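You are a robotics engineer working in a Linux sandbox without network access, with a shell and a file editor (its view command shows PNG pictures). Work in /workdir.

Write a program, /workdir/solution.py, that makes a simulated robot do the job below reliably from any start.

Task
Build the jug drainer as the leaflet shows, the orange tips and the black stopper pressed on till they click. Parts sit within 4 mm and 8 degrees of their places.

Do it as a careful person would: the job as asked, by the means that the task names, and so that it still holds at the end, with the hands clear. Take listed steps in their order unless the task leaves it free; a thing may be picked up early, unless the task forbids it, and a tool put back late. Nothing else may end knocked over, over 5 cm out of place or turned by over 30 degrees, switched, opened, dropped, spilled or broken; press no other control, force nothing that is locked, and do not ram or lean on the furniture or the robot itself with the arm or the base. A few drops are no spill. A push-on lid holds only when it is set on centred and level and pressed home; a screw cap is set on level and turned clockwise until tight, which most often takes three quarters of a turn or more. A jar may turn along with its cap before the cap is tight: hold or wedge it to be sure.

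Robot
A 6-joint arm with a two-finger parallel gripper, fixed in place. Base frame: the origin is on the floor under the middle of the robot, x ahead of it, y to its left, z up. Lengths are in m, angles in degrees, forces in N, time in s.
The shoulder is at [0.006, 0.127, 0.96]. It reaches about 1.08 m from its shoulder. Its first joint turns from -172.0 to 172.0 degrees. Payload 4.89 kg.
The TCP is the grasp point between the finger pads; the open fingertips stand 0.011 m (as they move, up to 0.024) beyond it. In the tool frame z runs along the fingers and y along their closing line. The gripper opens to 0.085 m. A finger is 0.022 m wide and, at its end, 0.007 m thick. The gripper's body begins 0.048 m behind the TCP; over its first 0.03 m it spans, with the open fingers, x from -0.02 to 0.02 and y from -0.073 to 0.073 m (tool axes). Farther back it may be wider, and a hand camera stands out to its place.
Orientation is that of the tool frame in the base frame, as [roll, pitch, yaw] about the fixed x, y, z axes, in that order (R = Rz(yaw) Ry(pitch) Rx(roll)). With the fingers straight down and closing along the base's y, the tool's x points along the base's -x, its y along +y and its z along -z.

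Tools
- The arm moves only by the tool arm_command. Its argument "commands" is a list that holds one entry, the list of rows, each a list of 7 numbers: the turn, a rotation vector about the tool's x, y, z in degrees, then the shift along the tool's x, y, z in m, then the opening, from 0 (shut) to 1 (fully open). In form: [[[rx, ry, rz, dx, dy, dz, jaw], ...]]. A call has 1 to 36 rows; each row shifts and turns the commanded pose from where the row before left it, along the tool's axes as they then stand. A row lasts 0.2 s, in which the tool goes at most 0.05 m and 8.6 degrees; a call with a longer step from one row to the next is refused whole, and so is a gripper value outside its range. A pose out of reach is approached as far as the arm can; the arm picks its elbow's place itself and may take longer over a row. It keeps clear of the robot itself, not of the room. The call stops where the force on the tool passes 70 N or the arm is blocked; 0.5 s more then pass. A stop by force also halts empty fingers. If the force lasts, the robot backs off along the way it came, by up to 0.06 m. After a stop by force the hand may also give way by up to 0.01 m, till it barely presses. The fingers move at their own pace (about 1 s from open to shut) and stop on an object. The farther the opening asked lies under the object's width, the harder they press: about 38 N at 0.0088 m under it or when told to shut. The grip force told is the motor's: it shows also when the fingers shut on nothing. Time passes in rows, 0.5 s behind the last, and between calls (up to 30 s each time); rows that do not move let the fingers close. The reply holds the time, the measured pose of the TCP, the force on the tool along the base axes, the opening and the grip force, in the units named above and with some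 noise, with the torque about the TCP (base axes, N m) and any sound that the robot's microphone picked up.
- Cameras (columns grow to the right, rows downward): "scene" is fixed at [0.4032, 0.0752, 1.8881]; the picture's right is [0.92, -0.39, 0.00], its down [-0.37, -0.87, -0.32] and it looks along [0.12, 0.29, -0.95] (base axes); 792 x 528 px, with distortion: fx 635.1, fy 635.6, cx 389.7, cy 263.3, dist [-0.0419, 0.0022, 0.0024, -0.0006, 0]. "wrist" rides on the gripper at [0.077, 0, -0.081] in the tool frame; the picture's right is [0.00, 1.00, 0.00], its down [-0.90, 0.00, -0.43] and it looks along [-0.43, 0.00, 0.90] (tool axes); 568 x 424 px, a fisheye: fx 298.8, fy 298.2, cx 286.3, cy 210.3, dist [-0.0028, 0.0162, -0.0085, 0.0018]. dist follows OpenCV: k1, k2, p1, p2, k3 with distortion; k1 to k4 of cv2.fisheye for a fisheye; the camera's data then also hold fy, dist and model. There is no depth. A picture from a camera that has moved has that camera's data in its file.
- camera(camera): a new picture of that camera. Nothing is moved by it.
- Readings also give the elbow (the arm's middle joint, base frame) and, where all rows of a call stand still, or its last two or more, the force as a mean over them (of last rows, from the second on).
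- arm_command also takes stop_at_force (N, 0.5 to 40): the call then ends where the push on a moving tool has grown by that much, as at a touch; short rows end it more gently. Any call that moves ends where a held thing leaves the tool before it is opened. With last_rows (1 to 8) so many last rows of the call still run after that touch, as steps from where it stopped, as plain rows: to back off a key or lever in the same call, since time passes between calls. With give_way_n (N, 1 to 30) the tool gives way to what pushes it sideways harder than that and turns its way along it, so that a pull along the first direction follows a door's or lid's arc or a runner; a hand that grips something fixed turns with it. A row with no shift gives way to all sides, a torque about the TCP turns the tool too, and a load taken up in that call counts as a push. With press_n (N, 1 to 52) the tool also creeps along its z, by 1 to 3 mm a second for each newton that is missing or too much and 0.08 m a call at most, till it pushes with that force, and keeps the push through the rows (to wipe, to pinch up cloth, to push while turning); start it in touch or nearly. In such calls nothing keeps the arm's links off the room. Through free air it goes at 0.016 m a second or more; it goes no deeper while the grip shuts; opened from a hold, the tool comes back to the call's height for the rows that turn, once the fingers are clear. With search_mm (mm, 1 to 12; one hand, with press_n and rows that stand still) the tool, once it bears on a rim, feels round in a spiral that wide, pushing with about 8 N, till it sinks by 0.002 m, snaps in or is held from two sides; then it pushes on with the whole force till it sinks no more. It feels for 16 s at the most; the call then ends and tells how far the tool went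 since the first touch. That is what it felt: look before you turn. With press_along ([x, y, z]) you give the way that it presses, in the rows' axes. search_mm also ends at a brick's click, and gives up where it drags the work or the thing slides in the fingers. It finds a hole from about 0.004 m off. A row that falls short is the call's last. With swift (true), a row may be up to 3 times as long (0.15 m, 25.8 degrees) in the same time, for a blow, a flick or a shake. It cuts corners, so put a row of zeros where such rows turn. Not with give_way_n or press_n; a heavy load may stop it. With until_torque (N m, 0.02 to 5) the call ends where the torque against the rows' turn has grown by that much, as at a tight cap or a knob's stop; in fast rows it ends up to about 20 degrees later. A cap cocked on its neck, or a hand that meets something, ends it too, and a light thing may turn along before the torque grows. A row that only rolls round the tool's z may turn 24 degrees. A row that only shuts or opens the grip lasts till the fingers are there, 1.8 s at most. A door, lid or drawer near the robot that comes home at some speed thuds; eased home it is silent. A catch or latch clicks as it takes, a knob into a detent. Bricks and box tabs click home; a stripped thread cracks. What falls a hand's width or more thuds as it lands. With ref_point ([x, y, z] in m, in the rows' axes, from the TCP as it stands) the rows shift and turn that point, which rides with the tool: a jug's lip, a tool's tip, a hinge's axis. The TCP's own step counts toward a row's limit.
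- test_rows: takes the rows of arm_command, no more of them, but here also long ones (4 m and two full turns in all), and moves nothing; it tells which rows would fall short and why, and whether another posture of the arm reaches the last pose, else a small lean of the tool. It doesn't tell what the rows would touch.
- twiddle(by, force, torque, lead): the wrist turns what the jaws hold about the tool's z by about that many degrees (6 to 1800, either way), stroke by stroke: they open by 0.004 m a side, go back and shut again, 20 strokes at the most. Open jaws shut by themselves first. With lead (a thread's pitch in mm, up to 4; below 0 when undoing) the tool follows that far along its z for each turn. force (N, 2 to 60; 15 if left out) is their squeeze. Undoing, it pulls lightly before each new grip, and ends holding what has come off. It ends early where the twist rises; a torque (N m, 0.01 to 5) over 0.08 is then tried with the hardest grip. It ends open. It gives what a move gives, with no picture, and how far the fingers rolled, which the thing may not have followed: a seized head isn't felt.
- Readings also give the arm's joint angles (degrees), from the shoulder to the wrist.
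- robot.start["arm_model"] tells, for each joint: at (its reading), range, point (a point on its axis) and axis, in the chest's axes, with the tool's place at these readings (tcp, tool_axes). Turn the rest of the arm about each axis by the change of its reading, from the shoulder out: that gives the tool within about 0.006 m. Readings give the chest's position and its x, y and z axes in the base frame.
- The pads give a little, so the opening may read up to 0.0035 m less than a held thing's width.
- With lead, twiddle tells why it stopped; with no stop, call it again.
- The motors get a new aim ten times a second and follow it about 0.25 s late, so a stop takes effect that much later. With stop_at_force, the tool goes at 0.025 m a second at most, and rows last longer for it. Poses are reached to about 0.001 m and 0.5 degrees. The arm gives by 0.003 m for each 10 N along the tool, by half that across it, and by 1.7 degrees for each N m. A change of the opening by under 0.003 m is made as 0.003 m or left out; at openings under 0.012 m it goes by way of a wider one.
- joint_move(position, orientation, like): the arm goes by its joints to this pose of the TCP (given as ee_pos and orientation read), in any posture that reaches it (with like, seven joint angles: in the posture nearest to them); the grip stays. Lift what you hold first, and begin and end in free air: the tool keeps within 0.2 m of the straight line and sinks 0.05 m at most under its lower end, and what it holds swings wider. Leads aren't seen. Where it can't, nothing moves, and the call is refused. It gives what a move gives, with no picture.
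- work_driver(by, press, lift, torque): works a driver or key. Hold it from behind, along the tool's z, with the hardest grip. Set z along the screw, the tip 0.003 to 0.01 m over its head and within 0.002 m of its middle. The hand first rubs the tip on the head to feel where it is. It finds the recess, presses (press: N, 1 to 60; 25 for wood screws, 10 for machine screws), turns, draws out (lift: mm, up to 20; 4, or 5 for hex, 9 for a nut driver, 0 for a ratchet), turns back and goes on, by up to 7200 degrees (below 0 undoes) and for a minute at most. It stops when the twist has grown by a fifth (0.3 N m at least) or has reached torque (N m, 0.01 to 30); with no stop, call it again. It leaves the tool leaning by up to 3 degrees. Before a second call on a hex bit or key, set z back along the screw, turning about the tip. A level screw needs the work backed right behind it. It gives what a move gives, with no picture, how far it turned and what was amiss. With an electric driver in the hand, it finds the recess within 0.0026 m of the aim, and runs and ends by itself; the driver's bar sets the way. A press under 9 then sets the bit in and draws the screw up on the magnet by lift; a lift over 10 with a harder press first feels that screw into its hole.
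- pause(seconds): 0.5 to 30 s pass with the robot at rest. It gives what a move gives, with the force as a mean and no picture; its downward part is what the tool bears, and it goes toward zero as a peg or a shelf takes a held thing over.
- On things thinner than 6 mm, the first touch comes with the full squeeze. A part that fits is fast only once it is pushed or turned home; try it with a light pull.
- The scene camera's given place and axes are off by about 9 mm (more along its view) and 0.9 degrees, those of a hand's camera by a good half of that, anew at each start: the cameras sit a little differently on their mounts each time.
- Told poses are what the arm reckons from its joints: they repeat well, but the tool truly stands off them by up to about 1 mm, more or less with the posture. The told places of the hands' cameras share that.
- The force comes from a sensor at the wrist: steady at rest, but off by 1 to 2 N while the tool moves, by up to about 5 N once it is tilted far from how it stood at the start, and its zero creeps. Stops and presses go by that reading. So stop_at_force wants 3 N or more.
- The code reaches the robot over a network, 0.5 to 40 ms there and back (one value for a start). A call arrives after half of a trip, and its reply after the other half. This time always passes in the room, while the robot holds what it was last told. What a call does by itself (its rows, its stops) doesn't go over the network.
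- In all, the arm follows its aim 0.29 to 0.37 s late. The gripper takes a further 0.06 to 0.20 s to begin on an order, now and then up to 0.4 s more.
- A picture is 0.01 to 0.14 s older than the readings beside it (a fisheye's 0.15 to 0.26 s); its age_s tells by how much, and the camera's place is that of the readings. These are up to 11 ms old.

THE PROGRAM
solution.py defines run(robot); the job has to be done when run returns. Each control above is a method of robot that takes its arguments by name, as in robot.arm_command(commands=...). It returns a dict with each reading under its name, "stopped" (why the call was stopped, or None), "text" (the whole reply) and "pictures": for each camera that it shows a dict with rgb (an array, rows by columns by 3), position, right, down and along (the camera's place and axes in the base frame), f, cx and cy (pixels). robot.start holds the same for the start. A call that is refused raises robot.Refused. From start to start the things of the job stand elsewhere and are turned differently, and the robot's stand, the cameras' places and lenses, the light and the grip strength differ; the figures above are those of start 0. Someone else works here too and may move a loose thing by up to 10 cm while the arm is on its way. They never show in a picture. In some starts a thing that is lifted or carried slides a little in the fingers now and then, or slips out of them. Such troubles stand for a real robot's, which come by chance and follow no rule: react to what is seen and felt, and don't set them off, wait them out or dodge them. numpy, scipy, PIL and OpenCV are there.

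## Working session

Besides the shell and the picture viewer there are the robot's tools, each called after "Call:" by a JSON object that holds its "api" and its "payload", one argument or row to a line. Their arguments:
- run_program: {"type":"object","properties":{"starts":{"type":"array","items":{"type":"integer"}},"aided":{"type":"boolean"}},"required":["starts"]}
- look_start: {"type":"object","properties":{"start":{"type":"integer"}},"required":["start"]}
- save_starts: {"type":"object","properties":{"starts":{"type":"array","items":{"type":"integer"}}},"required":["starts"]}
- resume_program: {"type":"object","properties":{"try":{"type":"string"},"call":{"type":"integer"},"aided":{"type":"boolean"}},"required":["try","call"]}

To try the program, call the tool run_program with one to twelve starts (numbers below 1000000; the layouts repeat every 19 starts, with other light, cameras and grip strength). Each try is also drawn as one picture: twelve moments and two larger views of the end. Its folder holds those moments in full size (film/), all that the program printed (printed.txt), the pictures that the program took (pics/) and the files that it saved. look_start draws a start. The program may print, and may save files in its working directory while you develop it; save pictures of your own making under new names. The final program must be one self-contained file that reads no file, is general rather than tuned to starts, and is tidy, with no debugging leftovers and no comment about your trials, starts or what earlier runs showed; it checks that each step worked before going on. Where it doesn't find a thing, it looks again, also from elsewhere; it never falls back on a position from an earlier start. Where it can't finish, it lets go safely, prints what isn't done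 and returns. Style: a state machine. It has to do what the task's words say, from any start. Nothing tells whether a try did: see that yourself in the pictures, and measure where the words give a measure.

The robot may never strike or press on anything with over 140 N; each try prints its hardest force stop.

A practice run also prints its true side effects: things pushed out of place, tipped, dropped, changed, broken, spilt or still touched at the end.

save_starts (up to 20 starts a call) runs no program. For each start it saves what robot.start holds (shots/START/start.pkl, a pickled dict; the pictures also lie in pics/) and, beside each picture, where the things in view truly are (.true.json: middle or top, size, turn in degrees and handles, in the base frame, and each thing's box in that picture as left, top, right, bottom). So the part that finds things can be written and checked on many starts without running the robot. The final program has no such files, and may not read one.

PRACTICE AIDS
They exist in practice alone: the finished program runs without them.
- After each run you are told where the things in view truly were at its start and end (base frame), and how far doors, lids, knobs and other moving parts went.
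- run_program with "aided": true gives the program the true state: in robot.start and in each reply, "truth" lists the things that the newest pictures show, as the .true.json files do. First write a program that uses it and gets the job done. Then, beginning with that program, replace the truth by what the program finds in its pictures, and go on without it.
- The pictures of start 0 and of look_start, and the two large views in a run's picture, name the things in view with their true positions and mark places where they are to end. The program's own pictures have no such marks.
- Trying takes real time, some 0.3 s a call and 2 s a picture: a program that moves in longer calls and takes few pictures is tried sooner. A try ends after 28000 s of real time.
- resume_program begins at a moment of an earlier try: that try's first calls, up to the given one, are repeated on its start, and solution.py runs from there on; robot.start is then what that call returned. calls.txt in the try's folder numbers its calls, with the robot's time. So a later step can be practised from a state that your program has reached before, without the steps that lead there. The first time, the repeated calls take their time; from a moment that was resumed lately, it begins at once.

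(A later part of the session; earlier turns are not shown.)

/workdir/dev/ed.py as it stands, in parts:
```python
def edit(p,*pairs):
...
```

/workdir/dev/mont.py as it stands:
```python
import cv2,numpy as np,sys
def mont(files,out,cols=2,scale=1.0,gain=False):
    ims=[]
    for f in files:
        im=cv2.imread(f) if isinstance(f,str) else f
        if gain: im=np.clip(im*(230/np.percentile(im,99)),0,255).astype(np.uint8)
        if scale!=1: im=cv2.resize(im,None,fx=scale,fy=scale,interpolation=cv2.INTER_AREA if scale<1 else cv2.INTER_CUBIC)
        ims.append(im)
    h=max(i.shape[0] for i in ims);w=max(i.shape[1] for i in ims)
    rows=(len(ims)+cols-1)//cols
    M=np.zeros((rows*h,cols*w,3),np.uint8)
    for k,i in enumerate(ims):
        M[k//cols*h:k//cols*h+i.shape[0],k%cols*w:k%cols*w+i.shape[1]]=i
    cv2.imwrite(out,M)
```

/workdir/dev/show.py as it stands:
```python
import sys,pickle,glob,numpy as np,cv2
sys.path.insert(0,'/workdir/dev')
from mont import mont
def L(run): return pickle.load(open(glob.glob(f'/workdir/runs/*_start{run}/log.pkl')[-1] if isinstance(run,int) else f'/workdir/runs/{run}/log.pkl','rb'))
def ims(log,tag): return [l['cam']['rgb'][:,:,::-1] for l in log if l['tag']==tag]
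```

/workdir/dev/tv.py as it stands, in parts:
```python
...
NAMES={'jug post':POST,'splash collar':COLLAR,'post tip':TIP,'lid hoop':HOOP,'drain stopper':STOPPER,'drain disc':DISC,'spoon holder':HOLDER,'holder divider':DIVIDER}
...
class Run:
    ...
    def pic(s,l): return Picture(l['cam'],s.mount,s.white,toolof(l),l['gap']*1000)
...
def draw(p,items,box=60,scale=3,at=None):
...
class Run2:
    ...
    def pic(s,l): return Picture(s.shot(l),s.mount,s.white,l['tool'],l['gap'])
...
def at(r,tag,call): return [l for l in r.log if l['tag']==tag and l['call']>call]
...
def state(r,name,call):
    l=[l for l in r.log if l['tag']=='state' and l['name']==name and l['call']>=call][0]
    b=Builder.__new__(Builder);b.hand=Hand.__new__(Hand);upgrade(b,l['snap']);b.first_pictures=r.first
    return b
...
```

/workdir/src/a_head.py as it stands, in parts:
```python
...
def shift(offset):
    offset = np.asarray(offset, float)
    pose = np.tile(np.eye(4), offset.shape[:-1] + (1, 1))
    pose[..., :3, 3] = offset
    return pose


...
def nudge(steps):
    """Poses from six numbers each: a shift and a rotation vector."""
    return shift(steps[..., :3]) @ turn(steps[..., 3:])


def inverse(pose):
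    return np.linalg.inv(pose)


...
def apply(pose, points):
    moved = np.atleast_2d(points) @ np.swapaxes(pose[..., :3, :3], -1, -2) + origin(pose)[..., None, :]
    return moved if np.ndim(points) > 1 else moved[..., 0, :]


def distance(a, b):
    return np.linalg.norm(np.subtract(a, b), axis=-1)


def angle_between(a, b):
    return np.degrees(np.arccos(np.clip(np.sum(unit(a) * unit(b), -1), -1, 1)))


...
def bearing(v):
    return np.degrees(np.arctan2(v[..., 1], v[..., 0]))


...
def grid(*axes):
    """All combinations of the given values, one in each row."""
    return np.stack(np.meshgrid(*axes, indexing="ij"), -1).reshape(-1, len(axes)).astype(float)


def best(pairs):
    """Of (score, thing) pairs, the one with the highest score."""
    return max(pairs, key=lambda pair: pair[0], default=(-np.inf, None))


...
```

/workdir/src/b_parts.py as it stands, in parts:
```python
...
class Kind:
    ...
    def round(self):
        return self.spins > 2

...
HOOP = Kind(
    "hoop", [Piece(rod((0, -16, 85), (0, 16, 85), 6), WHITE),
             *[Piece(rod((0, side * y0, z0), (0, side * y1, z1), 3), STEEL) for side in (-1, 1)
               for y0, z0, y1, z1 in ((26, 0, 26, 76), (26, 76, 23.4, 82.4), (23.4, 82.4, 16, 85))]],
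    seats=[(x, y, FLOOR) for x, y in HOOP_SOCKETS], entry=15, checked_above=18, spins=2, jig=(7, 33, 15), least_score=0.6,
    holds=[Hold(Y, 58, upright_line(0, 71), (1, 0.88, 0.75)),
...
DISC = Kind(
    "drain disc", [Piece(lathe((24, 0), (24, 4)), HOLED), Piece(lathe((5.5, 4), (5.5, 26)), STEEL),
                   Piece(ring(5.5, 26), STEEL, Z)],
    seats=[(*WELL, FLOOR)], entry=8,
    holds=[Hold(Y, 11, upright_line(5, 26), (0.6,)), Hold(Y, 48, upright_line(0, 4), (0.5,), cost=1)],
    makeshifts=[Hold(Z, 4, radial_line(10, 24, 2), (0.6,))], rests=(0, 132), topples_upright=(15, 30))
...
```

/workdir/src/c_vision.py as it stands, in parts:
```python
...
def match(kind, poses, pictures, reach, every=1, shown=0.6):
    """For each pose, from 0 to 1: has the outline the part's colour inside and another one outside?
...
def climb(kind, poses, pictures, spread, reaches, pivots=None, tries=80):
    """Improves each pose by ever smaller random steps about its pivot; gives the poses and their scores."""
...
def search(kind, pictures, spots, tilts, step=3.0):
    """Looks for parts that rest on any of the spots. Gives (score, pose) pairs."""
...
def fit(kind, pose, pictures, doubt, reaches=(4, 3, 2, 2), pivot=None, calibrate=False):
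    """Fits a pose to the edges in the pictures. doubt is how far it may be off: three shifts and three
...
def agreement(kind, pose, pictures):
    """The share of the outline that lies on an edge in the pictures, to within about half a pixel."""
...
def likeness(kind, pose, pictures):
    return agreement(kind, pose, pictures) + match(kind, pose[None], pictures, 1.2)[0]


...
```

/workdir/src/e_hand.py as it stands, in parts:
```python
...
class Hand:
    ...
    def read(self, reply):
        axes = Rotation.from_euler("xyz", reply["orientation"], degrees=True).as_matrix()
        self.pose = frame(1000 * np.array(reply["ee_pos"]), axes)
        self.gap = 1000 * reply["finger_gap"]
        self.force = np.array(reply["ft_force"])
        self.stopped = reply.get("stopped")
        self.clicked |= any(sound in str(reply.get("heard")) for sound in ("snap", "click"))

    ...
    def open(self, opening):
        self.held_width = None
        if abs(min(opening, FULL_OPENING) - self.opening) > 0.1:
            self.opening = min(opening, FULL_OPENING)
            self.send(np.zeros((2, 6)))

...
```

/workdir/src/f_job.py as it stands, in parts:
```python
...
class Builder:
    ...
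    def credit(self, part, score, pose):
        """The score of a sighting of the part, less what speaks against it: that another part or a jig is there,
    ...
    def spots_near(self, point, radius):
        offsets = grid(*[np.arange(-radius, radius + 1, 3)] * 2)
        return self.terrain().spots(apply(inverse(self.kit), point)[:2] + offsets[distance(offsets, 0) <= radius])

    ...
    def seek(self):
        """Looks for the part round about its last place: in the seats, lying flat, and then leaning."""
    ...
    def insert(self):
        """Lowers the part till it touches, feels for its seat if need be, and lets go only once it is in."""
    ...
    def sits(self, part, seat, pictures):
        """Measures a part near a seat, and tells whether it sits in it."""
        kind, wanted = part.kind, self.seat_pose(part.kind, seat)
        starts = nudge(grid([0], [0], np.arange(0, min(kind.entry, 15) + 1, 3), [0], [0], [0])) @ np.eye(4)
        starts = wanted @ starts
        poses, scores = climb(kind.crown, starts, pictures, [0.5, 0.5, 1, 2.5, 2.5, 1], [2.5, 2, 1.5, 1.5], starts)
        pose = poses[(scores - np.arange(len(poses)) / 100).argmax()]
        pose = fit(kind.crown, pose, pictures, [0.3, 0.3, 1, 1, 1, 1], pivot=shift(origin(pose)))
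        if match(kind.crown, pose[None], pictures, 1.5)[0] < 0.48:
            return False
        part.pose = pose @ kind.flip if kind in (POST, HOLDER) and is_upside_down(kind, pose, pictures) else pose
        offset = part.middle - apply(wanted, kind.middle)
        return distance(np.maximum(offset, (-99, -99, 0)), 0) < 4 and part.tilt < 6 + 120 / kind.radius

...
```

```bash
cd /workdir && ls dev runs | tr '\n' ' '; echo; cat dev/tv.py; for f in t11 t14 t15 t16 t18 s ed; do echo "--- $f"; cat dev/$f.py; done
```

```text
dev: aided.py b.py basegeo.py basegeo2.py cal0.npy colours.pkl e1.py e2.py e3.py ed.py edge.py geo.py h_drop.py h_survey.py lib.py mk.sh mont.py p.py s.py show.py slides.py t.py t1.py t10.py t11.py t12.py t13.py t14.py t15.py t16.py t17.py t18.py t2.py t3.py t4.py t5.py t6.py t7.py t8.py t9.py tv.py v.py y_dev.py  runs: 002_start1 003_start0 004_start0 005_start0 006_start0 007_start6 008_start1 008_start18 008_start2 008_start9 009_start10 009_start11 009_start12 009_start13 009_start14 009_start15 009_start19 009_start3 009_start4 009_start5 009_start7 009_start8 010_start0 010_start3 011_start3 012_start3 012_start5 012_start6 012_start9 013_start3 013_start5 013_start6 013_start9 014_start1 014_start11 014_start2 014_start4 014_start7 014_start8 015_start20 015_start21 015_start22 015_start23 015_start24 015_start25 015_start26 015_start27 
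import sys,pickle,glob,time
sys.path.insert(0,'/workdir/dev')
from mont import mont
from show import L
for f in sorted(glob.glob('/workdir/src/[a-x]_*.py')): exec(compile(open(f).read(),f,'exec'))
np.set_printoptions(precision=2,suppress=True,linewidth=200)
NAMES={'jug post':POST,'splash collar':COLLAR,'post tip':TIP,'lid hoop':HOOP,'drain stopper':STOPPER,'drain disc':DISC,'spoon holder':HOLDER,'holder divider':DIVIDER}
RUNS=['009_start%d'%k for k in(3,4,5,7,8,10,11,12,13,14,15,19)]+['008_start%d'%k for k in(1,2,9,18)]+['007_start6']
def toolof(l): return frame(l['p']*1000,l['R'])
class Run:
    def __init__(s,name):
        s.log=L(name);s.name=name;B,yaw=s.log[0]['base'];s.base=shift(B*1000)@turn(Z,yaw);k=s.log[0]['cal']
        s.mount=shift(k[:3])@turn(-k[3:6])
        s.white=np.median([Picture(l['cam'],s.mount,None,toolof(l),l['gap']*1000).white for l in s.log[1:5]],0)
    def pic(s,l): return Picture(l['cam'],s.mount,s.white,toolof(l),l['gap']*1000)
    def tagged(s,t): return [l for l in s.log if l['tag']==t]
def truepose(t):
    k=NAMES[t['name']];return k,shift(np.array(t['centre'])*1000)@turn(Z,t['yaw'])@shift(-k.middle)
def draw(p,items,box=60,scale=3,at=None):
    im=np.clip(p.rgb[:,:,::-1]*215,0,255).astype(np.uint8);im[p.valid==0]=im[p.valid==0]//2+np.uint8([0,0,60])
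    P=[p.project(apply(T,k.outline(origin(inverse(T)@p.camera),int(max(60,2*k.radius)))[0])) for k,T in items]
    o=np.zeros(2,int)
    if box:
        m=((P[0].min(0)+P[0].max(0))/2 if at is None else p.project(at)).astype(int);o=np.clip(m,box,np.array(im.shape[1::-1])-box)-box;im=im[o[1]:o[1]+2*box,o[0]:o[0]+2*box]
    im=cv2.resize(im,None,fx=scale,fy=scale,interpolation=cv2.INTER_CUBIC)
    for px in P:
        for q in (px-o+.5)*scale-.5:
            if abs(q).max()<5000: cv2.circle(im,(int(q[0]*16),int(q[1]*16)),12,(255,0,255),-1,cv2.LINE_AA,4)
    return im
class Run2:
    def __init__(s,name):
        s.log=L(name);s.name=name;l=[l for l in s.log if l['tag']=='survey'][0];s.mount=l['mount'];s.white=l['white'];s.base=l['base']
        s.truth0={}
    def shot(s,l): c=dict(l['cam']);c['rgb']=cv2.imdecode(c['png'],1);return c
    def pic(s,l): return Picture(s.shot(l),s.mount,s.white,l['tool'],l['gap'])
    def tagged(s,t,kind=None): return [l for l in s.log if l['tag']==t and (kind is None or l['kind']==kind)]
    def builder(s):
        b=Builder.__new__(Builder);b.boards,b.jigs,b.parts,b.empty_places,b.shunned=[],[],[],[],[];b.part=None;b.sources={};b.kind=None;b.adopt_base(s.base);return b
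KINDS={k.name:k for k in LEAFLET_ORDER}
def at(r,tag,call): return [l for l in r.log if l['tag']==tag and l['call']>call]
_h=open('/workdir/dev/y_dev.py').read();exec(_h[_h.index('def _snap'):_h.index('def _wrap')])
def upgrade(b,d):
    d=dict(d);d['plan']=d['plan'] and {'opening':d['plan']['width']+13,**d['plan']};src=d.pop('sources',{});d.setdefault('blocks',0);_restore(b,d)
    if b.part and (d['kind'],d['seat']) in src: b.part.source=src[d['kind'],d['seat']]
def state(r,name,call):
    l=[l for l in r.log if l['tag']=='state' and l['name']==name and l['call']>=call][0]
    b=Builder.__new__(Builder);b.hand=Hand.__new__(Hand);upgrade(b,l['snap']);b.first_pictures=r.first
    return b
Run2.first=cached_property(lambda s:[s.pic(l) for l in s.tagged('survey')[:10]]);Run2.first.__set_name__(Run2,'first')
--- t11
# replay locate / verify / inspect perception on logged pictures
exec(open('/workdir/dev/tv.py').read())
def tru(ls,k,near):
    c=[t for l in ls for t in l['truth'] or [] if NAMES.get(t['name']) is k]
    if not c: return None
    return min(c,key=lambda t:distance(np.array(t['centre'])*1000,near))
def rep(k,part,ls):
    t=tru(ls,k,part.middle)
    return 'tilt %.0f'%angle_between(part.pose[:3,2],Z)+('/%d err %s'%(t['tilt'],(part.middle-np.array(t['centre'])*1000).round(1)) if t else '')
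def bad(k,part,ls):
    t=tru(ls,k,part.middle);a=angle_between(part.pose[:3,2],Z)
    return not t or distance(part.middle,np.array(t['centre'])*1000)>1.8 or min(abs(a-t['tilt']),abs(180-a-t['tilt']) if k.reversible else 99)>3
mode=sys.argv[1]
for name in sys.argv[2:]:
    r=Run2(name);S=[l for l in r.log if l['tag']=='state'];sc={}
    for s,n in zip(S,S[1:]+[dict(call=1e9)]):
        if s['name']!=mode: continue
        ls=[l for l in r.log if l['tag']==mode and s['call']<l['call']<=n['call']];b=state(r,mode,s['call']);ps=[r.pic(l) for l in ls]
        if not ps: continue
        b.look_closely=lambda part:ps;k=b.kind
        if mode=='inspect':
            print(name,[(p.kind.name,b.sits(p,p.seat,ps[:3]),match(p.kind.crown,p.pose[None],ps[:3],1.5).round(2)[0],rep(p.kind,p,ls)) for p in b.parts if p.seat is not None and (p.kind is not POST)]);continue
        nxt=getattr(b,mode)().__name__;sh=k if mode=='locate' else k.crown;m=match(sh,b.part.pose[None],ps,1.5)[0];a=agreement(sh,b.part.pose,ps)
        if bad(k,b.part,ls) or (nxt!='pick' if mode=='locate' else b.part.seat is None): print(name,s['call'],k.name,nxt,b.part.seat,rep(k,b.part,ls),'m %.2f a %.2f'%(m,a),flush=True)
        else: sc.setdefault(k.name,[]).append('%d/%d'%(100*m,100*a))
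    if sc: print(name,' '.join(k+' '+','.join(v) for k,v in sc.items()),flush=True)
--- t14
exec(open('/workdir/dev/tv.py').read())
r=Run2('014_start8');b=state(r,'seek',121);ls=at(r,'seek',121)[:3];ps=[r.pic(l) for l in ls];it=iter(ps)
b.look_at=lambda *a,**k:next(it);b.rise_clear=lambda:0;t=time.time();print(b.seek().__name__,time.time()-t,b.part.middle,b.part.tilt,match(POST,b.part.pose[None],ps,2))
print([t for t in ls[0]['truth'] if 'post' in t['name']])
--- t15
exec(open('/workdir/dev/tv.py').read())
def calib(name,show=False):
    r=Run2(name);s=[l for l in r.log if l['tag']=='state' and l['name']=='calibrate'][0];ls=at(r,'calibrate',0)[:4]
    b=Builder.__new__(Builder);b.hand=Hand.__new__(Hand);d=dict(s['snap']);d.pop('source',None);_restore(b,d)
    ps=[Picture(r.shot(l),np.eye(4),r.white,l['tool'],l['gap']) for l in ls];it=iter(ps);b.look_at=lambda *a,**k:next(it)
    t=[t for l in ls for t in l['truth'] if 'base' in t['name']][0];c=np.array(t['centre'])*1000*(1,1,0)+710*Z
    e0=origin(b.base)-c;t0=time.time();n=b.calibrate().__name__
    print(name,n,'before',e0.round(1),'after',(origin(b.base)-c).round(1),'mount',origin(b.hand.mount).round(1),rotation_vector(np.eye(4),b.hand.mount).round(1),'m %.2f a %.2f'%(match(BASE,b.base[None],ps,1.5)[0],agreement(BASE,b.base,ps)),'T %.2f'%agreement(TRAY,b.base,ps),'%.0fs'%(time.time()-t0),flush=True)
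    if show: mont([draw(p,[(BASE,b.base),(TRAY,b.base)],0,1) [40:440,120:720] for p in ps],'/workdir/view/a.png',2)
if __name__=='__main__':
  for n in sys.argv[1:]: calib(n,len(sys.argv)==2)
--- t16
exec(open('/workdir/dev/t15.py').read().split("if __name__")[0])
import os
def data(name):
    f=f'/tmp/cal_{name}.pkl'
    if not os.path.exists(f):
        r=Run2(name);ls=at(r,'calibrate',0)[:4];t=[t for l in ls for t in l['truth'] if 'base' in t['name']][0]
        pickle.dump(([(r.shot(l),np.eye(4),r.white,l['tool'],l['gap']) for l in ls],ls[0]['base'],np.array(t['centre'])*1000*(1,1,0)+710*Z),open(f,'wb'))
    return pickle.load(open(f,'rb'))
ALL=[os.path.basename(os.path.dirname(f)) for f in sorted(glob.glob('/workdir/runs/01[2-9]*/log.pkl'))]
if __name__=='__main__':
  R=np.random.default_rng(0)
  for name in ALL:
    a,b0,c=data(name);ps=[Picture(*x) for x in a];out=[]
    for k in range(5):
        for p in ps: p.camera=p.told
        b=shift(R.normal(size=3)*3*(k>0))@b0
        tray=fit(TRAY,b,ps,[9,9,9,.01,.01,3],(16,12,8,6,4),calibrate=True);e1=origin(tray)-c
        ways=tray@turn(Z,[0,180]);ways,sc=climb(BASE,ways,ps,[2,2,2,0,0,.3],[2,2,1.5,1.5])
        base=fit(BASE,ways[sc.argmax()],ps,[5,5,5,.01,.01,1],(6,4,3,2,2,2),calibrate=True)
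        out.append('%.0f>%.1f(%.2f)'%(e1[2],(origin(base)-c)[2],agreement(BASE,base,ps)))
    print(name,(origin(b0)-c).round(0),' '.join(out),flush=True)
--- t18
exec(open('/workdir/dev/tv.py').read())
cases=pickle.load(open('/tmp/cases_%s.pkl'%sys.argv[1],'rb'))
for i,c in enumerate(cases):
    if len(sys.argv)>2 and str(i) not in sys.argv[2:]: continue
    b=Builder.__new__(Builder);b.hand=Hand.__new__(Hand);upgrade(b,c['snap']);t=time.time();part=b.part;k=b.kind;K=inverse(b.kit)
    ter=b.terrain(without=part);p=b.make_plan(part,ter,[]);s='%d %s %s tilt %.0f: '%(i,k.name,apply(K,part.middle).round(),part.tilt)
    if p: s+='c%.1f(%s) %s w%d/%d grip %s lean %.0f>%.0f endtilt %.0f'%(p.cost,c['cost'] and round(c['cost']),p.final,p.width,p.opening,origin(p.grip).round(),angle_between((p.start@p.grip)[:3,2],-Z),angle_between((p.end@p.grip)[:3,2],-Z),angle_between(p.end[:3,2],Z))
    else:
        q=plan_shove(k,part.pose,ter,b.terrain(),[])
        if q:
            n=b.make_plan(Part(k,shift(q[1]-8*unit(q[1]))@part.pose),ter,[])
            s+='SHOVE from %s by %s lean %.0f then %s'%(apply(K,origin(q[0])).round(),(K[:3,:3]@q[1]).round(),angle_between(q[0][:3,2],-Z),n and round(n.cost,1))
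        else: s+='NONE'
    print(s,'%.0fs'%(time.time()-t),flush=True)
--- s
# one line for each step that had trouble
import sys,re
for name in sys.argv[1:]:
    t=open(f'/workdir/runs/{name}/o.txt').read();steps={};cur=None
    for l in t.split('\n'):
        m=re.match(r'([A-Z_]+) call (\d+) t=(\d+) (.*)',l)
        if m:
            if m[1] in('CHOOSE',): continue
            cur=steps.setdefault(m[4],dict(a=m[2],s='',drop=''));cur['b']=m[2]
            cur['s']+=dict(LOCATE='l',PICK='p',CARRY='c',ALIGN='a',INSERT='i',VERIFY='v',SEEK='s',SURVEY='S',RECOVER='R',BACK_OFF='B',GIVE_UP='!',SET_DOWN='d',PRESS_HOME='h',FIND_BASE='F',CALIBRATE='',INSPECT='I',SHOVE='N').get(m[1],m[1])
        elif 'Traceback' in l: cur['s']+=' CRASH '
    print(name,'; '.join('%s %s: %s'%(k,v['a'],v['s'].replace('pcaiv','=').replace('pcR','~')) for k,v in steps.items() if v['s'] not in('lpcaiv','FS')))
--- ed
def edit(p,*pairs):
    p='/workdir/'+p;s=open(p).read()
    for a,b in pairs:
        if isinstance(a,tuple):
            i=s.index(a[0]);j=s.index(a[1],i);s=s[:i]+b+s[j:]
        else:
            assert a in s,a;s=s.replace(a,b)
    open(p,'w').write(s)
```

```bash
cd /workdir && export OMP_NUM_THREADS=1 OPENBLAS_NUM_THREADS=1 && python dev/v.py 015_start24 915 960 | cut -c1-200; cat > dev/t19.py <<'E'
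exec(open('/workdir/dev/tv.py').read())
r=Run2('015_start24');b=state(r,'verify',940);ls=at(r,'verify',940)[:2];ps=[r.pic(l) for l in ls]
print([l['call'] for l in ls],b.kind.name,b.seat,bearing(b.base[:3,0]))
for t in ls[0]['truth']:
    if 'hoop' in t['name'] or 'base' in t['name']: print(t)
print(b.sits(b.part,b.seat,ps),b.part.middle,b.part.tilt,bearing(b.part.pose[:3,0]),match(HOOP.crown,b.part.pose[None],ps,1.5),agreement(HOOP.crown,b.part.pose,ps))
mont([draw(p,[(HOOP,b.part.pose)],90,3) for p in ps],'/workdir/view/a.png',2)
E
python dev/t19.py
```

```text
hoop 1: |LOCAT915 [232.1 -63.3 13.6] tilt 92 ERR [-0.3 -1.3 2.3]/ 90 |PICK921 c6.0T w 58 lean 32->60 gap 57.7 [-15. 0. 71.4] |CARRY928 |ALIGN931 slip [-1.4 -0. -0.9] [0. -0. -0.] goal z 803.7 |INSER93
hoop 2: |LOCAT951 [363.9 -73.8 54.5] tilt 0 ERR [-0.4 -0.6 1.2]/ 0 |PICK955 c0.3T w 58 lean 0->0 gap 57.7 [0. -0. 63.3]
[949, 951] hoop 1 -45.531795100841414
{'name': 'jug drainer base', 'centre': [0.424, 0.492, 0.732], 'size': [0.36, 0.2, 0.044], 'yaw': -45.0, 'tilt': 0, 'foot_top_z': [0.71, 0.754]}
{'name': 'lid hoop', 'centre': [0.627, 0.181, 0.764], 'size': [0.012, 0.06, 0.091], 'yaw': 124.0, 'tilt': 0, 'foot_top_z': [0.719, 0.81]}
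{'name': 'lid hoop', 'centre': [0.3, 0.541, 0.776], 'size': [0.012, 0.06, 0.091], 'yaw': 149.0, 'tilt': 4, 'foot_top_z': [0.73, 0.821]}
{'name': 'lid hoop', 'centre': [0.277, 0.564, 0.775], 'size': [0.012, 0.06, 0.091], 'yaw': 135.0, 'tilt': 0, 'foot_top_z': [0.73, 0.821]}
True [299.84 537.56 776.11] 1.799441040213258 -42.99631858161472 [0.53] 0.23765124433367152
```

View /workdir/view/a.png

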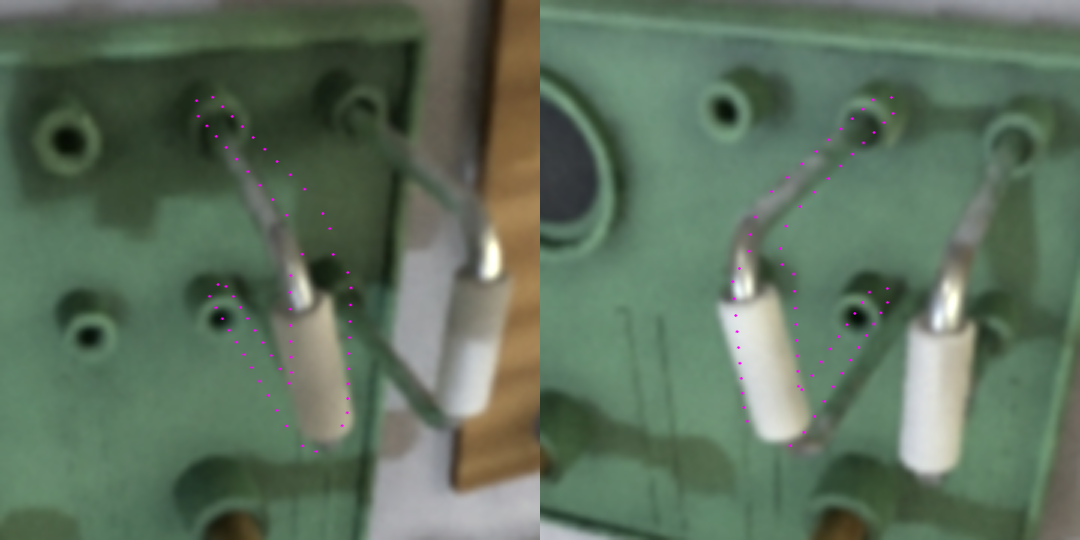

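```bash
cd /workdir && awk '/LOCATE call 915/,/LOCATE call 951/' runs/015_start24/o.txt | cut -c1-260; python dev/s.py 015_start24
```

```text
LOCATE call 915 t=1530 hoop 1
   [232.1 -63.3  13.6] tilt 92 ERR [-0.3 -1.3  2.3] true tilt 90 seat None
PICK call 921 t=1562 hoop 1
   lag [ 0.1  0.2 -1.3] 3
   plan cost 6.0 final True w 58 lean 32->60 gap 57.7 [-15.    0.   71.4]
CARRY call 928 t=1577 hoop 1
ALIGN call 931 t=1585 hoop 1
   slip [-1.4 -0.  -0.9] [ 0. -0. -0.] goal z 803.7
INSERT call 933 t=1586 hoop 1
   > 934 {'stop_at_force': 5} {'stopped': "stopped in row 7: the force on the tool changed by as much as was asked; the commanded pose now lies on the row's line, as far along as the tool got"} [-0.2, -1.3, -0.1] z 816.3
ALIGN call 935 t=1589 hoop 1
   slip [ 0.4 -0.   0. ] [ 0.  -0.9 -0. ] goal z 801.7
INSERT call 939 t=1592 hoop 1
   > 940 {'stop_at_force': 5} {'stopped': "stopped in row 6: the force on the tool changed by as much as was asked; the commanded pose now lies on the row's line, as far along as the tool got"} [-0.3, -1.1, -1.4] z 817.4
   > 941 {'press_n': 10, 'press_along': [0.8754645270000178, 0.0008434864522339769, 0.4832816471740263], 'search_mm': 4} {'the tool went since the first touch': [-0.0028, 0.0008, -0.0062]} [-1.2, -1.5, 8.0] z 810.8
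   > 943 {'press_n': 8, 'press_along': [0.875464527000018, 0.007591069744999179, 0.48322276190672286]} {} [-1.8, -2.3, 8.8] z 810.8
VERIFY call 946 t=1618 hoop 1
   [-119.8  -56.4   65.4] tilt 2 ERR [-0.2 -3.4  0.1] true tilt 4 seat 1
CHOOSE call 951 t=1627 hoop 1
LOCATE call 951 t=1627 hoop 2
015_start24 post 1 63: lpcaiaiaiv; post 2 104: l~slv; collar 0 142: l~slpslpslpslpslpslpslpslpslpslpslpslpslps!; collar 1 363: lpslpslpslpslpslpslpslpslpslpslpslpslpslps!; collar 2 573: lpslpslpslpslpslpslpslpslpslpslpslpslpslps!; hoop 1 891: l~slpcaiaiv; hoop 2 951: lpcaiaivl=; stopper 0 1017: l~slpdlpdlpslpdlpdl=; drain disc 0 1158: l~slslpslslsSSlslslslpslsl=; divider 0 1411: l=I
```

```bash
cd /workdir && export OMP_NUM_THREADS=1 OPENBLAS_NUM_THREADS=1 && (python dev/t11.py verify 014_start{1,11,2,4,7,8} 015_start20 > /tmp/v1.txt 2>&1 & python dev/t11.py verify 015_start2{1,2,3,4,5,6,7} > /tmp/v2.txt 2>&1; wait); cat /tmp/v1.txt /tmp/v2.txt | cut -c1-250
```

```text
014_start1 403 stopper choose 0 tilt 5 m 0.91 a 0.72
014_start1 454 drain disc choose 0 tilt 4/0 err [0.7 1.2 1.2] m 0.79 a 0.59
014_start1 post 91/81,92/82,93/80 collar 79/61,78/60,81/63 orange tip 96/84,96/84,95/81 hoop 65/49,81/61,78/65 spoon holder 91/74 divider 69/68
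014_start11 164 collar choose 1 tilt 3/0 err [ 0.4 -0.4 -0.1] m 0.79 a 0.57
014_start11 380 stopper choose 0 tilt 5 m 0.91 a 0.81
014_start11 429 drain disc choose 0 tilt 3/0 err [ 0.8 -1.2  2.1] m 0.80 a 0.56
014_start11 post 80/77,83/76,87/76 collar 79/59,78/60 orange tip 94/77,95/74,95/67 hoop 73/55,76/64,76/62 spoon holder 91/72 divider 65/66
014_start2 522 stopper choose 0 tilt 5 m 0.89 a 0.84
014_start2 548 drain disc choose 0 tilt 2/0 err [ 0.2 -1.1  1.8] m 0.82 a 0.57
014_start2 post 77/78,81/79,81/71 collar 77/60,77/64,73/58 orange tip 92/73,91/73,94/76 hoop 71/54,77/53,75/61 spoon holder 86/73 divider 67/64
014_start4 86 post choose 1 tilt 0/0 err [ 0.4  0.3 -2.1] m 0.93 a 0.89
014_start4 138 collar choose 0 tilt 4/0 err [-0.1 -0.6  0.3] m 0.77 a 0.53
014_start4 218 collar choose 2 tilt 7/0 err [-0.8  0.1  0. ] m 0.74 a 0.58
014_start4 408 stopper choose 0 tilt 1 m 0.93 a 0.90
014_start4 post 87/83,88/78 collar 75/58 orange tip 95/79,96/82,95/79 hoop 69/62,77/67,79/64 drain disc 81/57 spoon holder 83/68 divider 62/69
014_start7 138 collar choose 0 tilt 6/0 err [-0.6 -0.3  1. ] m 0.80 a 0.58
014_start7 424 stopper choose 0 tilt 5 m 0.91 a 0.82
014_start7 post 87/80,91/83,85/75 collar 80/62,80/62 orange tip 95/78,94/79,94/76 hoop 69/57,80/67,79/61 drain disc 82/61 spoon holder 88/76 divider 64/66
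014_start8 111 post choose None tilt 0/53 err [-31.7 -44.3   8.6] m 0.04 a 0.06
014_start8 post 76/82,84/82
015_start20 300 post choose 2 tilt 2/0 err [ 0.4  0.5 -1.8] m 0.82 a 0.73
015_start20 350 collar choose 2 tilt 5/0 err [1.1 0.4 0.8] m 0.70 a 0.48
015_start20 397 orange tip choose 2 tilt 7/0 err [ 2.5  1.6 -0.8] m 0.94 a 0.71
015_start20 965 stopper choose None tilt 10 m 0.54 a 0.29
015_start20 1413 spoon holder choose None tilt 0/0 err [-12.2  14.2  11.8] m 0.15 a 0.11
015_start20 1445 spoon holder choose None tilt 0/19 err [-13.4  11.8   5.8] m 0.24 a 0.11
015_start20 1473 spoon holder choose None tilt 0/20 err [-10.5  10.9   5.8] m 0.24 a 0.12
015_start20 1503 spoon holder choose None tilt 0/19 err [-12.6   9.4   5.8] m 0.23 a 0.14
015_start20 1542 spoon holder choose None tilt 16/19 err [-0.5  0.2  2.7] m 0.60 a 0.31
015_start20 1568 spoon holder choose None tilt 0/19 err [-8.9  7.8  5.8] m 0.23 a 0.12
015_start20 1594 spoon holder choose None tilt 0/0 err [-8.5  5.6 11.8] m 0.29 a 0.15
015_start20 1624 spoon holder choose None tilt 0/19 err [-12.8   7.6   5.8] m 0.21 a 0.13
015_start20 1661 spoon holder choose None tilt 0/20 err [-5.   8.1  5.8] m 0.23 a 0.12
015_start20 hoop 78/59
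015_start21 1618 stopper choose None tilt 0 m 0.26 a 0.11
015_start21 1997 spoon holder choose None tilt 0/12 err [-14.7  -2.7   2.8] m 0.16 a 0.10
015_start21 post 93/89,94/89,91/81 collar 75/54,75/59,75/60
Traceback (most recent call last):
  File "/workdir/dev/t11.py", line 15, in <module>
    r=Run2(name);S=[l for l in r.log if l['tag']=='state'];sc={}
  File "<string>", line 32, in __init__
  File "/workdir/dev/show.py", line 4, in L
    def L(run): return pickle.load(open(glob.glob(f'/workdir/runs/*_start{run}/log.pkl')[-1] if isinstance(run,int) else f'/workdir/runs/{run}/log.pkl','rb'))
                                   ~~~~^^^^^^^^^^^^^^^^^^^^^^^^^^^^^^^^^^^^^^^^^^^^^^^^^^^^^^^^^^^^^^^^^^^^^^^^^^^^^^^^^^^^^^^^^^^^^^^^^^^^^^^^^^^^^^^^^^^^^^
FileNotFoundError: [Errno 2] No such file or directory: '/workdir/runs/015_start22/log.pkl'
```

```bash
cd /workdir && export OMP_NUM_THREADS=1 OPENBLAS_NUM_THREADS=1 && python - <<'E'
import sys;sys.path.insert(0,'dev')
from ed import edit
edit('src/f_job.py',
(("        starts = nudge(grid([0], [0], np.arange(0, min(kind.entry","        pose = fit(kind.crown, pose"),
"""        heights = np.arange(0, min(kind.entry, 15) + 1, 3)
        starts = shift(heights[:, None] * Z) @ wanted
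        poses, scores = climb(kind.crown, starts, pictures, [0.5, 0.5, 1, 2.5, 2.5, 1], [2.5, 2, 1.5, 1.5], starts)
        pose = poses[(scores - heights / 300).argmax()]
"""),
("        if match(kind.crown, pose[None], pictures, 1.5)[0] < 0.48:\n","        if likeness(kind.crown, pose, pictures) < 0.95:\n"))
E
cat > dev/t20.py <<'E'
# replay the first seek after each drop
exec(open('/workdir/dev/tv.py').read())
def tru(ls,k,near):
    c=[t for l in ls for t in l['truth'] or [] if NAMES.get(t['name']) is k]
    return min(c,key=lambda t:distance(np.array(t['centre'])*1000,near)) if c else None
for name in sys.argv[1:]:
    only=None
    if ':' in name: name,only=name.split(':');only=[int(x) for x in only.split(',')]
    r=Run2(name);S=[l for l in r.log if l['tag']=='state']
    for p,s,n in zip(S,S[1:],S[2:]):
        if s['name']!='seek' or (p['name']!='recover' if only is None else s['call'] not in only): continue
        ls=[l for l in r.log if l['tag']=='seek' and s['call']<l['call']<=n['call']][:3];b=state(r,'seek',s['call']);ps=[r.pic(l) for l in ls];it=iter(ps)
        b.look_at=lambda *a,**k:next(it);b.rise_clear=lambda:0;t0=time.time();k=b.kind;part=b.part;was=part.middle
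        if part.source is None: part.source=np.zeros(3)
        nxt=b.seek().__name__;K=inverse(b.kit)
        if part.pose is None: print(name,s['call'],k.name,'NOT FOUND; truth',[(apply(K,np.array(t['centre'])*1000).round().tolist(),t['tilt']) for t in ls[1]['truth'] if NAMES.get(t['name']) is k],'from',apply(K,was).round(),'%.0fs'%(time.time()-t0),flush=True);continue
        t=tru(ls,k,part.middle);e=t and distance(part.middle,np.array(t['centre'])*1000)
        print(name,s['call'],k.name,apply(K,part.middle).round(),'tilt %.0f'%angle_between(part.pose[:3,2],Z),t and '/%d err %.0f'%(t['tilt'],e),'m %.2f'%match(k,part.pose[None],[r.pic(l) for l in ls],2)[0],'%.0fs'%(time.time()-t0),'' if t and e<6 else '<<<<',flush=True)
E
(timeout 560 python dev/t20.py 015_start2{1,3,4} > /tmp/v1.txt 2>&1 & timeout 560 python dev/t20.py 015_start2{5,6,7} > /tmp/v2.txt 2>&1; wait); cat /tmp/v1.txt /tmp/v2.txt | cut -c1-250
```

```text
015_start21 109 post [-118.   46.   94.] tilt 0 /0 err 1 m 0.76 2s 
015_start21 145 collar [-56.  16.  25.] tilt 10 /0 err 2 m 0.97 3s 
015_start21 232 collar [-118.   45.   48.] tilt 0 /0 err 1 m 0.75 0s 
015_start21 270 orange tip [ 86. 116.  12.] tilt 158 /163 err 3 m 0.82 2s 
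015_start21 553 orange tip [41. 78. 30.] tilt 174 /180 err 1 m 0.63 2s 
015_start21 729 orange tip [-158.   57.   43.] tilt 8 /0 err 1 m 0.74 2s 
015_start21 858 orange tip [612.   8.  12.] tilt 78 /88 err 2 m 0.92 2s 
015_start21 949 hoop [-89. -35.  24.] tilt 83 /99 err 9 m 0.87 3s <<<<
015_start21 1368 hoop [-104.  -47.   36.] tilt 83 /81 err 2 m 0.91 3s 
015_start21 1565 stopper [435. -87.  18.] tilt 7 None m 0.98 2s <<<<
015_start21 1639 drain disc [12.  9. 17.] tilt 100 /0 err 2042 m 0.47 3s <<<<
015_start21 1884 spoon holder [  71. -145.   25.] tilt 89 /90 err 2 m 0.84 4s 
015_start23 78 post [-381.   82.   82.] tilt 1 /0 err 1 m 0.72 6s 
015_start23 135 post [-64.  35.  41.] tilt 104 /103 err 1 m 0.89 7s 
015_start23 413 collar [50. 62. 28.] tilt 11 /180 err 4 m 0.91 2s 
015_start23 582 hoop [172. -42.  29.] tilt 93 /92 err 2 m 0.91 3s 
015_start23 1165 stopper [ 425. -102.   20.] tilt 164 None m 0.97 2s <<<<
015_start23 1283 drain disc [   1. -188.   12.] tilt 85 /132 err 2254 m 0.45 7s <<<<
015_start23 1609 spoon holder [56. 57. 46.] tilt 92 /90 err 1 m 0.67 3s 
015_start24 121 post [-119.   45.   94.] tilt 0 /0 err 1 m 0.74 1s 
015_start24 158 collar [76. 38. 27.] tilt 8 /0 err 3 m 0.95 2s 
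015_start24 907 hoop [232. -63.  13.] tilt 90 /90 err 2 m 0.88 3s 
015_start24 1037 stopper [342. -40.  20.] tilt 90 None m 0.95 2s <<<<
015_start24 1174 drain disc NOT FOUND; truth [([199.0, -53.0, 24.0], 42)] from [ 72. -56.  74.] 6s
015_start25 79 post [-372.   67.   81.] tilt 4 /0 err 5 m 0.72 6s 
015_start25 135 post [-457.   72.   84.] tilt 3 /0 err 1 m 0.71 5s 
015_start25 248 collar [-452.    0.   16.] tilt 11 /0 err 3 m 0.96 2s 
015_start25 354 orange tip [-457.  -73.   19.] tilt 2 /0 err 1 m 0.89 2s 
015_start25 431 hoop [301. -69.  56.] tilt 1 /0 err 3 m 0.81 3s 
015_start25 482 hoop [-75. -56.  44.] tilt 118 /113 err 2 m 0.91 16s 
015_start25 509 hoop [-68.  -5.  24.] tilt 85 /88 err 1 m 0.81 3s 
015_start25 717 drain disc [455. -84.  23.] tilt 7 /0 err 2 m 0.83 2s 
015_start25 769 spoon holder [227.  26.  41.] tilt 177 /0 err 2 m 0.86 4s 
015_start26 83 post [ 0. 45. 94.] tilt 1 /0 err 1 m 0.71 2s 
015_start26 120 post [-190.  -14.   12.] tilt 88 /90 err 4 m 0.78 7s 
015_start26 344 collar [-271.   28.   14.] tilt 6 /0 err 1 m 0.97 2s 
015_start26 395 collar [-348.   -3.   16.] tilt 8 /0 err 2 m 0.97 2s 
015_start26 588 stopper [260. -65.  19.] tilt 176 None m 0.93 2s <<<<
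015_start26 756 drain disc [280. -27.  31.] tilt 23 /21 err 3 m 0.70 2s 
015_start26 780 drain disc [278. -23.  29.] tilt 17 /18 err 2 m 0.69 2s 
015_start26 836 spoon holder [264.  39.  36.] tilt 91 /90 err 2 m 0.75 3s 
015_start26 943 divider [267. 102.   6.] tilt 95 /94 err 3 m 0.83 3s 
015_start26 991 divider [405.  92.   9.] tilt 87 /90 err 3 m 0.72 3s 
015_start27 142 collar [119.  45.  49.] tilt 7 /0 err 1 m 0.81 1s 
015_start27 181 collar [ 0. 45. 49.] tilt 2 /0 err 1 m 0.80 1s 
015_start27 214 collar [-447.  -11.   17.] tilt 11 /0 err 4 m 0.98 2s 
015_start27 266 orange tip [-16.  -7.  32.] tilt 6 /0 err 1 m 0.93 2s 
015_start27 331 orange tip [-375.  -97.   19.] tilt 3 /0 err 1 m 0.90 1s 
015_start27 438 hoop [292. -73.  53.] tilt 3 /0 err 1 m 0.86 2s 
015_start27 543 drain disc [517. -17.  15.] tilt 4 /0 err 3 m 0.75 2s 
015_start27 593 spoon holder [219.  21.  42.] tilt 177 /0 err 2 m 0.85 3s 
015_start27 650 divider [ 76. -54.  68.] tilt 1 /0 err 1 m 0.49 0s 
```

```bash
cd /workdir && export OMP_NUM_THREADS=1 OPENBLAS_NUM_THREADS=1 && cat > dev/t19.py <<'E'
exec(open('/workdir/dev/tv.py').read())
r=Run2('015_start24');b=state(r,'seek',1174);ls=at(r,'seek',1174)[:3];ps=[r.pic(l) for l in ls]
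t=[t for t in ls[1]['truth'] if 'disc' in t['name']][0];c=np.array(t['centre'])*1000;print(t)
spots=b.spots_near(c,12)
out=[]
for tilts in([30],[45],[60],[132]):
    s,p=best(search(DISC,ps,spots,tilts));print(tilts,s,apply(p,DISC.middle)-c,angle_between(p[:3,2],Z),b.credit(b.part,s,p));out.append(p)
mont([draw(p,[(DISC,q)],50,3,c) for q in out[1::2] for p in ps],'/workdir/view/a.png',3)
E
python dev/t19.py; cat dev/t6.py
```

```text
{'name': 'drain disc', 'centre': [0.526, 0.313, 0.735], 'size': [0.048, 0.048, 0.026], 'yaw': 102.0, 'tilt': 42, 'foot_top_z': [0.704, 0.766]}
[30] 0.425923486550649 [ 1.61 -0.49 -9.32] 49.26481252885835 0.28929907478006595
[45] 0.4606501559416453 [ 5.14 -2.91 -5.81] 51.006744050632 0.3466755323685133
[60] 0.45315344134966534 [ 4.2  -2.52 -2.69] 52.50483489317854 0.34087156395337387
[132] 0.4198738634586334 [ -7.08  -2.76 -23.46] 109.07679660752898 0.3276577819138765
exec(open('/workdir/dev/tv.py').read())
for name in sys.argv[1:]:
    r=Run2(name);ls=r.tagged('survey')[:10];ps=[r.pic(l) for l in ls];b=r.builder();b.boards=find_boards(b.kit,ps);t0=time.time()
    spots=b.terrain().spots(grid(np.arange(-660,720,3),np.arange(-200,170,3)));line=name[4:].ljust(8)+str([[int(distance(c[i],c[i+1])) for i in(0,1)] for c in b.boards])
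    for k in LEAFLET_ORDER:
        f=search(k,ps,spots,[0]);tr=np.array([np.array(t['centre'])*1000 for l in r.log if l['tag'] in('survey','close','calibrate') for t in l['truth'] if NAMES.get(t['name']) is k])
        if len(tr)==0: tr=apply(f[0][1],k.middle)[None]
        d=np.array([distance(tr,apply(T,k.middle)).min() for s,T in f]);sc=np.array([s for s,T in f]);good=[]
        for (s,T),e in zip(f,d):
            if e<14 and all(distance(origin(T),origin(U))>30 for _,U in good): good.append((s,T))
        w=np.where(d>30)[0][:1]
        line+=' %s %s/%d%s'%(k.name[-4:],','.join('%d'%(100*s) for s,_ in good[:len(k.seats)]),100*sc[d>30].max(initial=0),'@%d,%d'%tuple(origin(inverse(b.kit)@f[w[0]][1])[:2]) if len(w) and (not good or sc[w[0]]>good[-1][0]-.12) else '')
    print(line,'%.0fs'%(time.time()-t0),flush=True)
```

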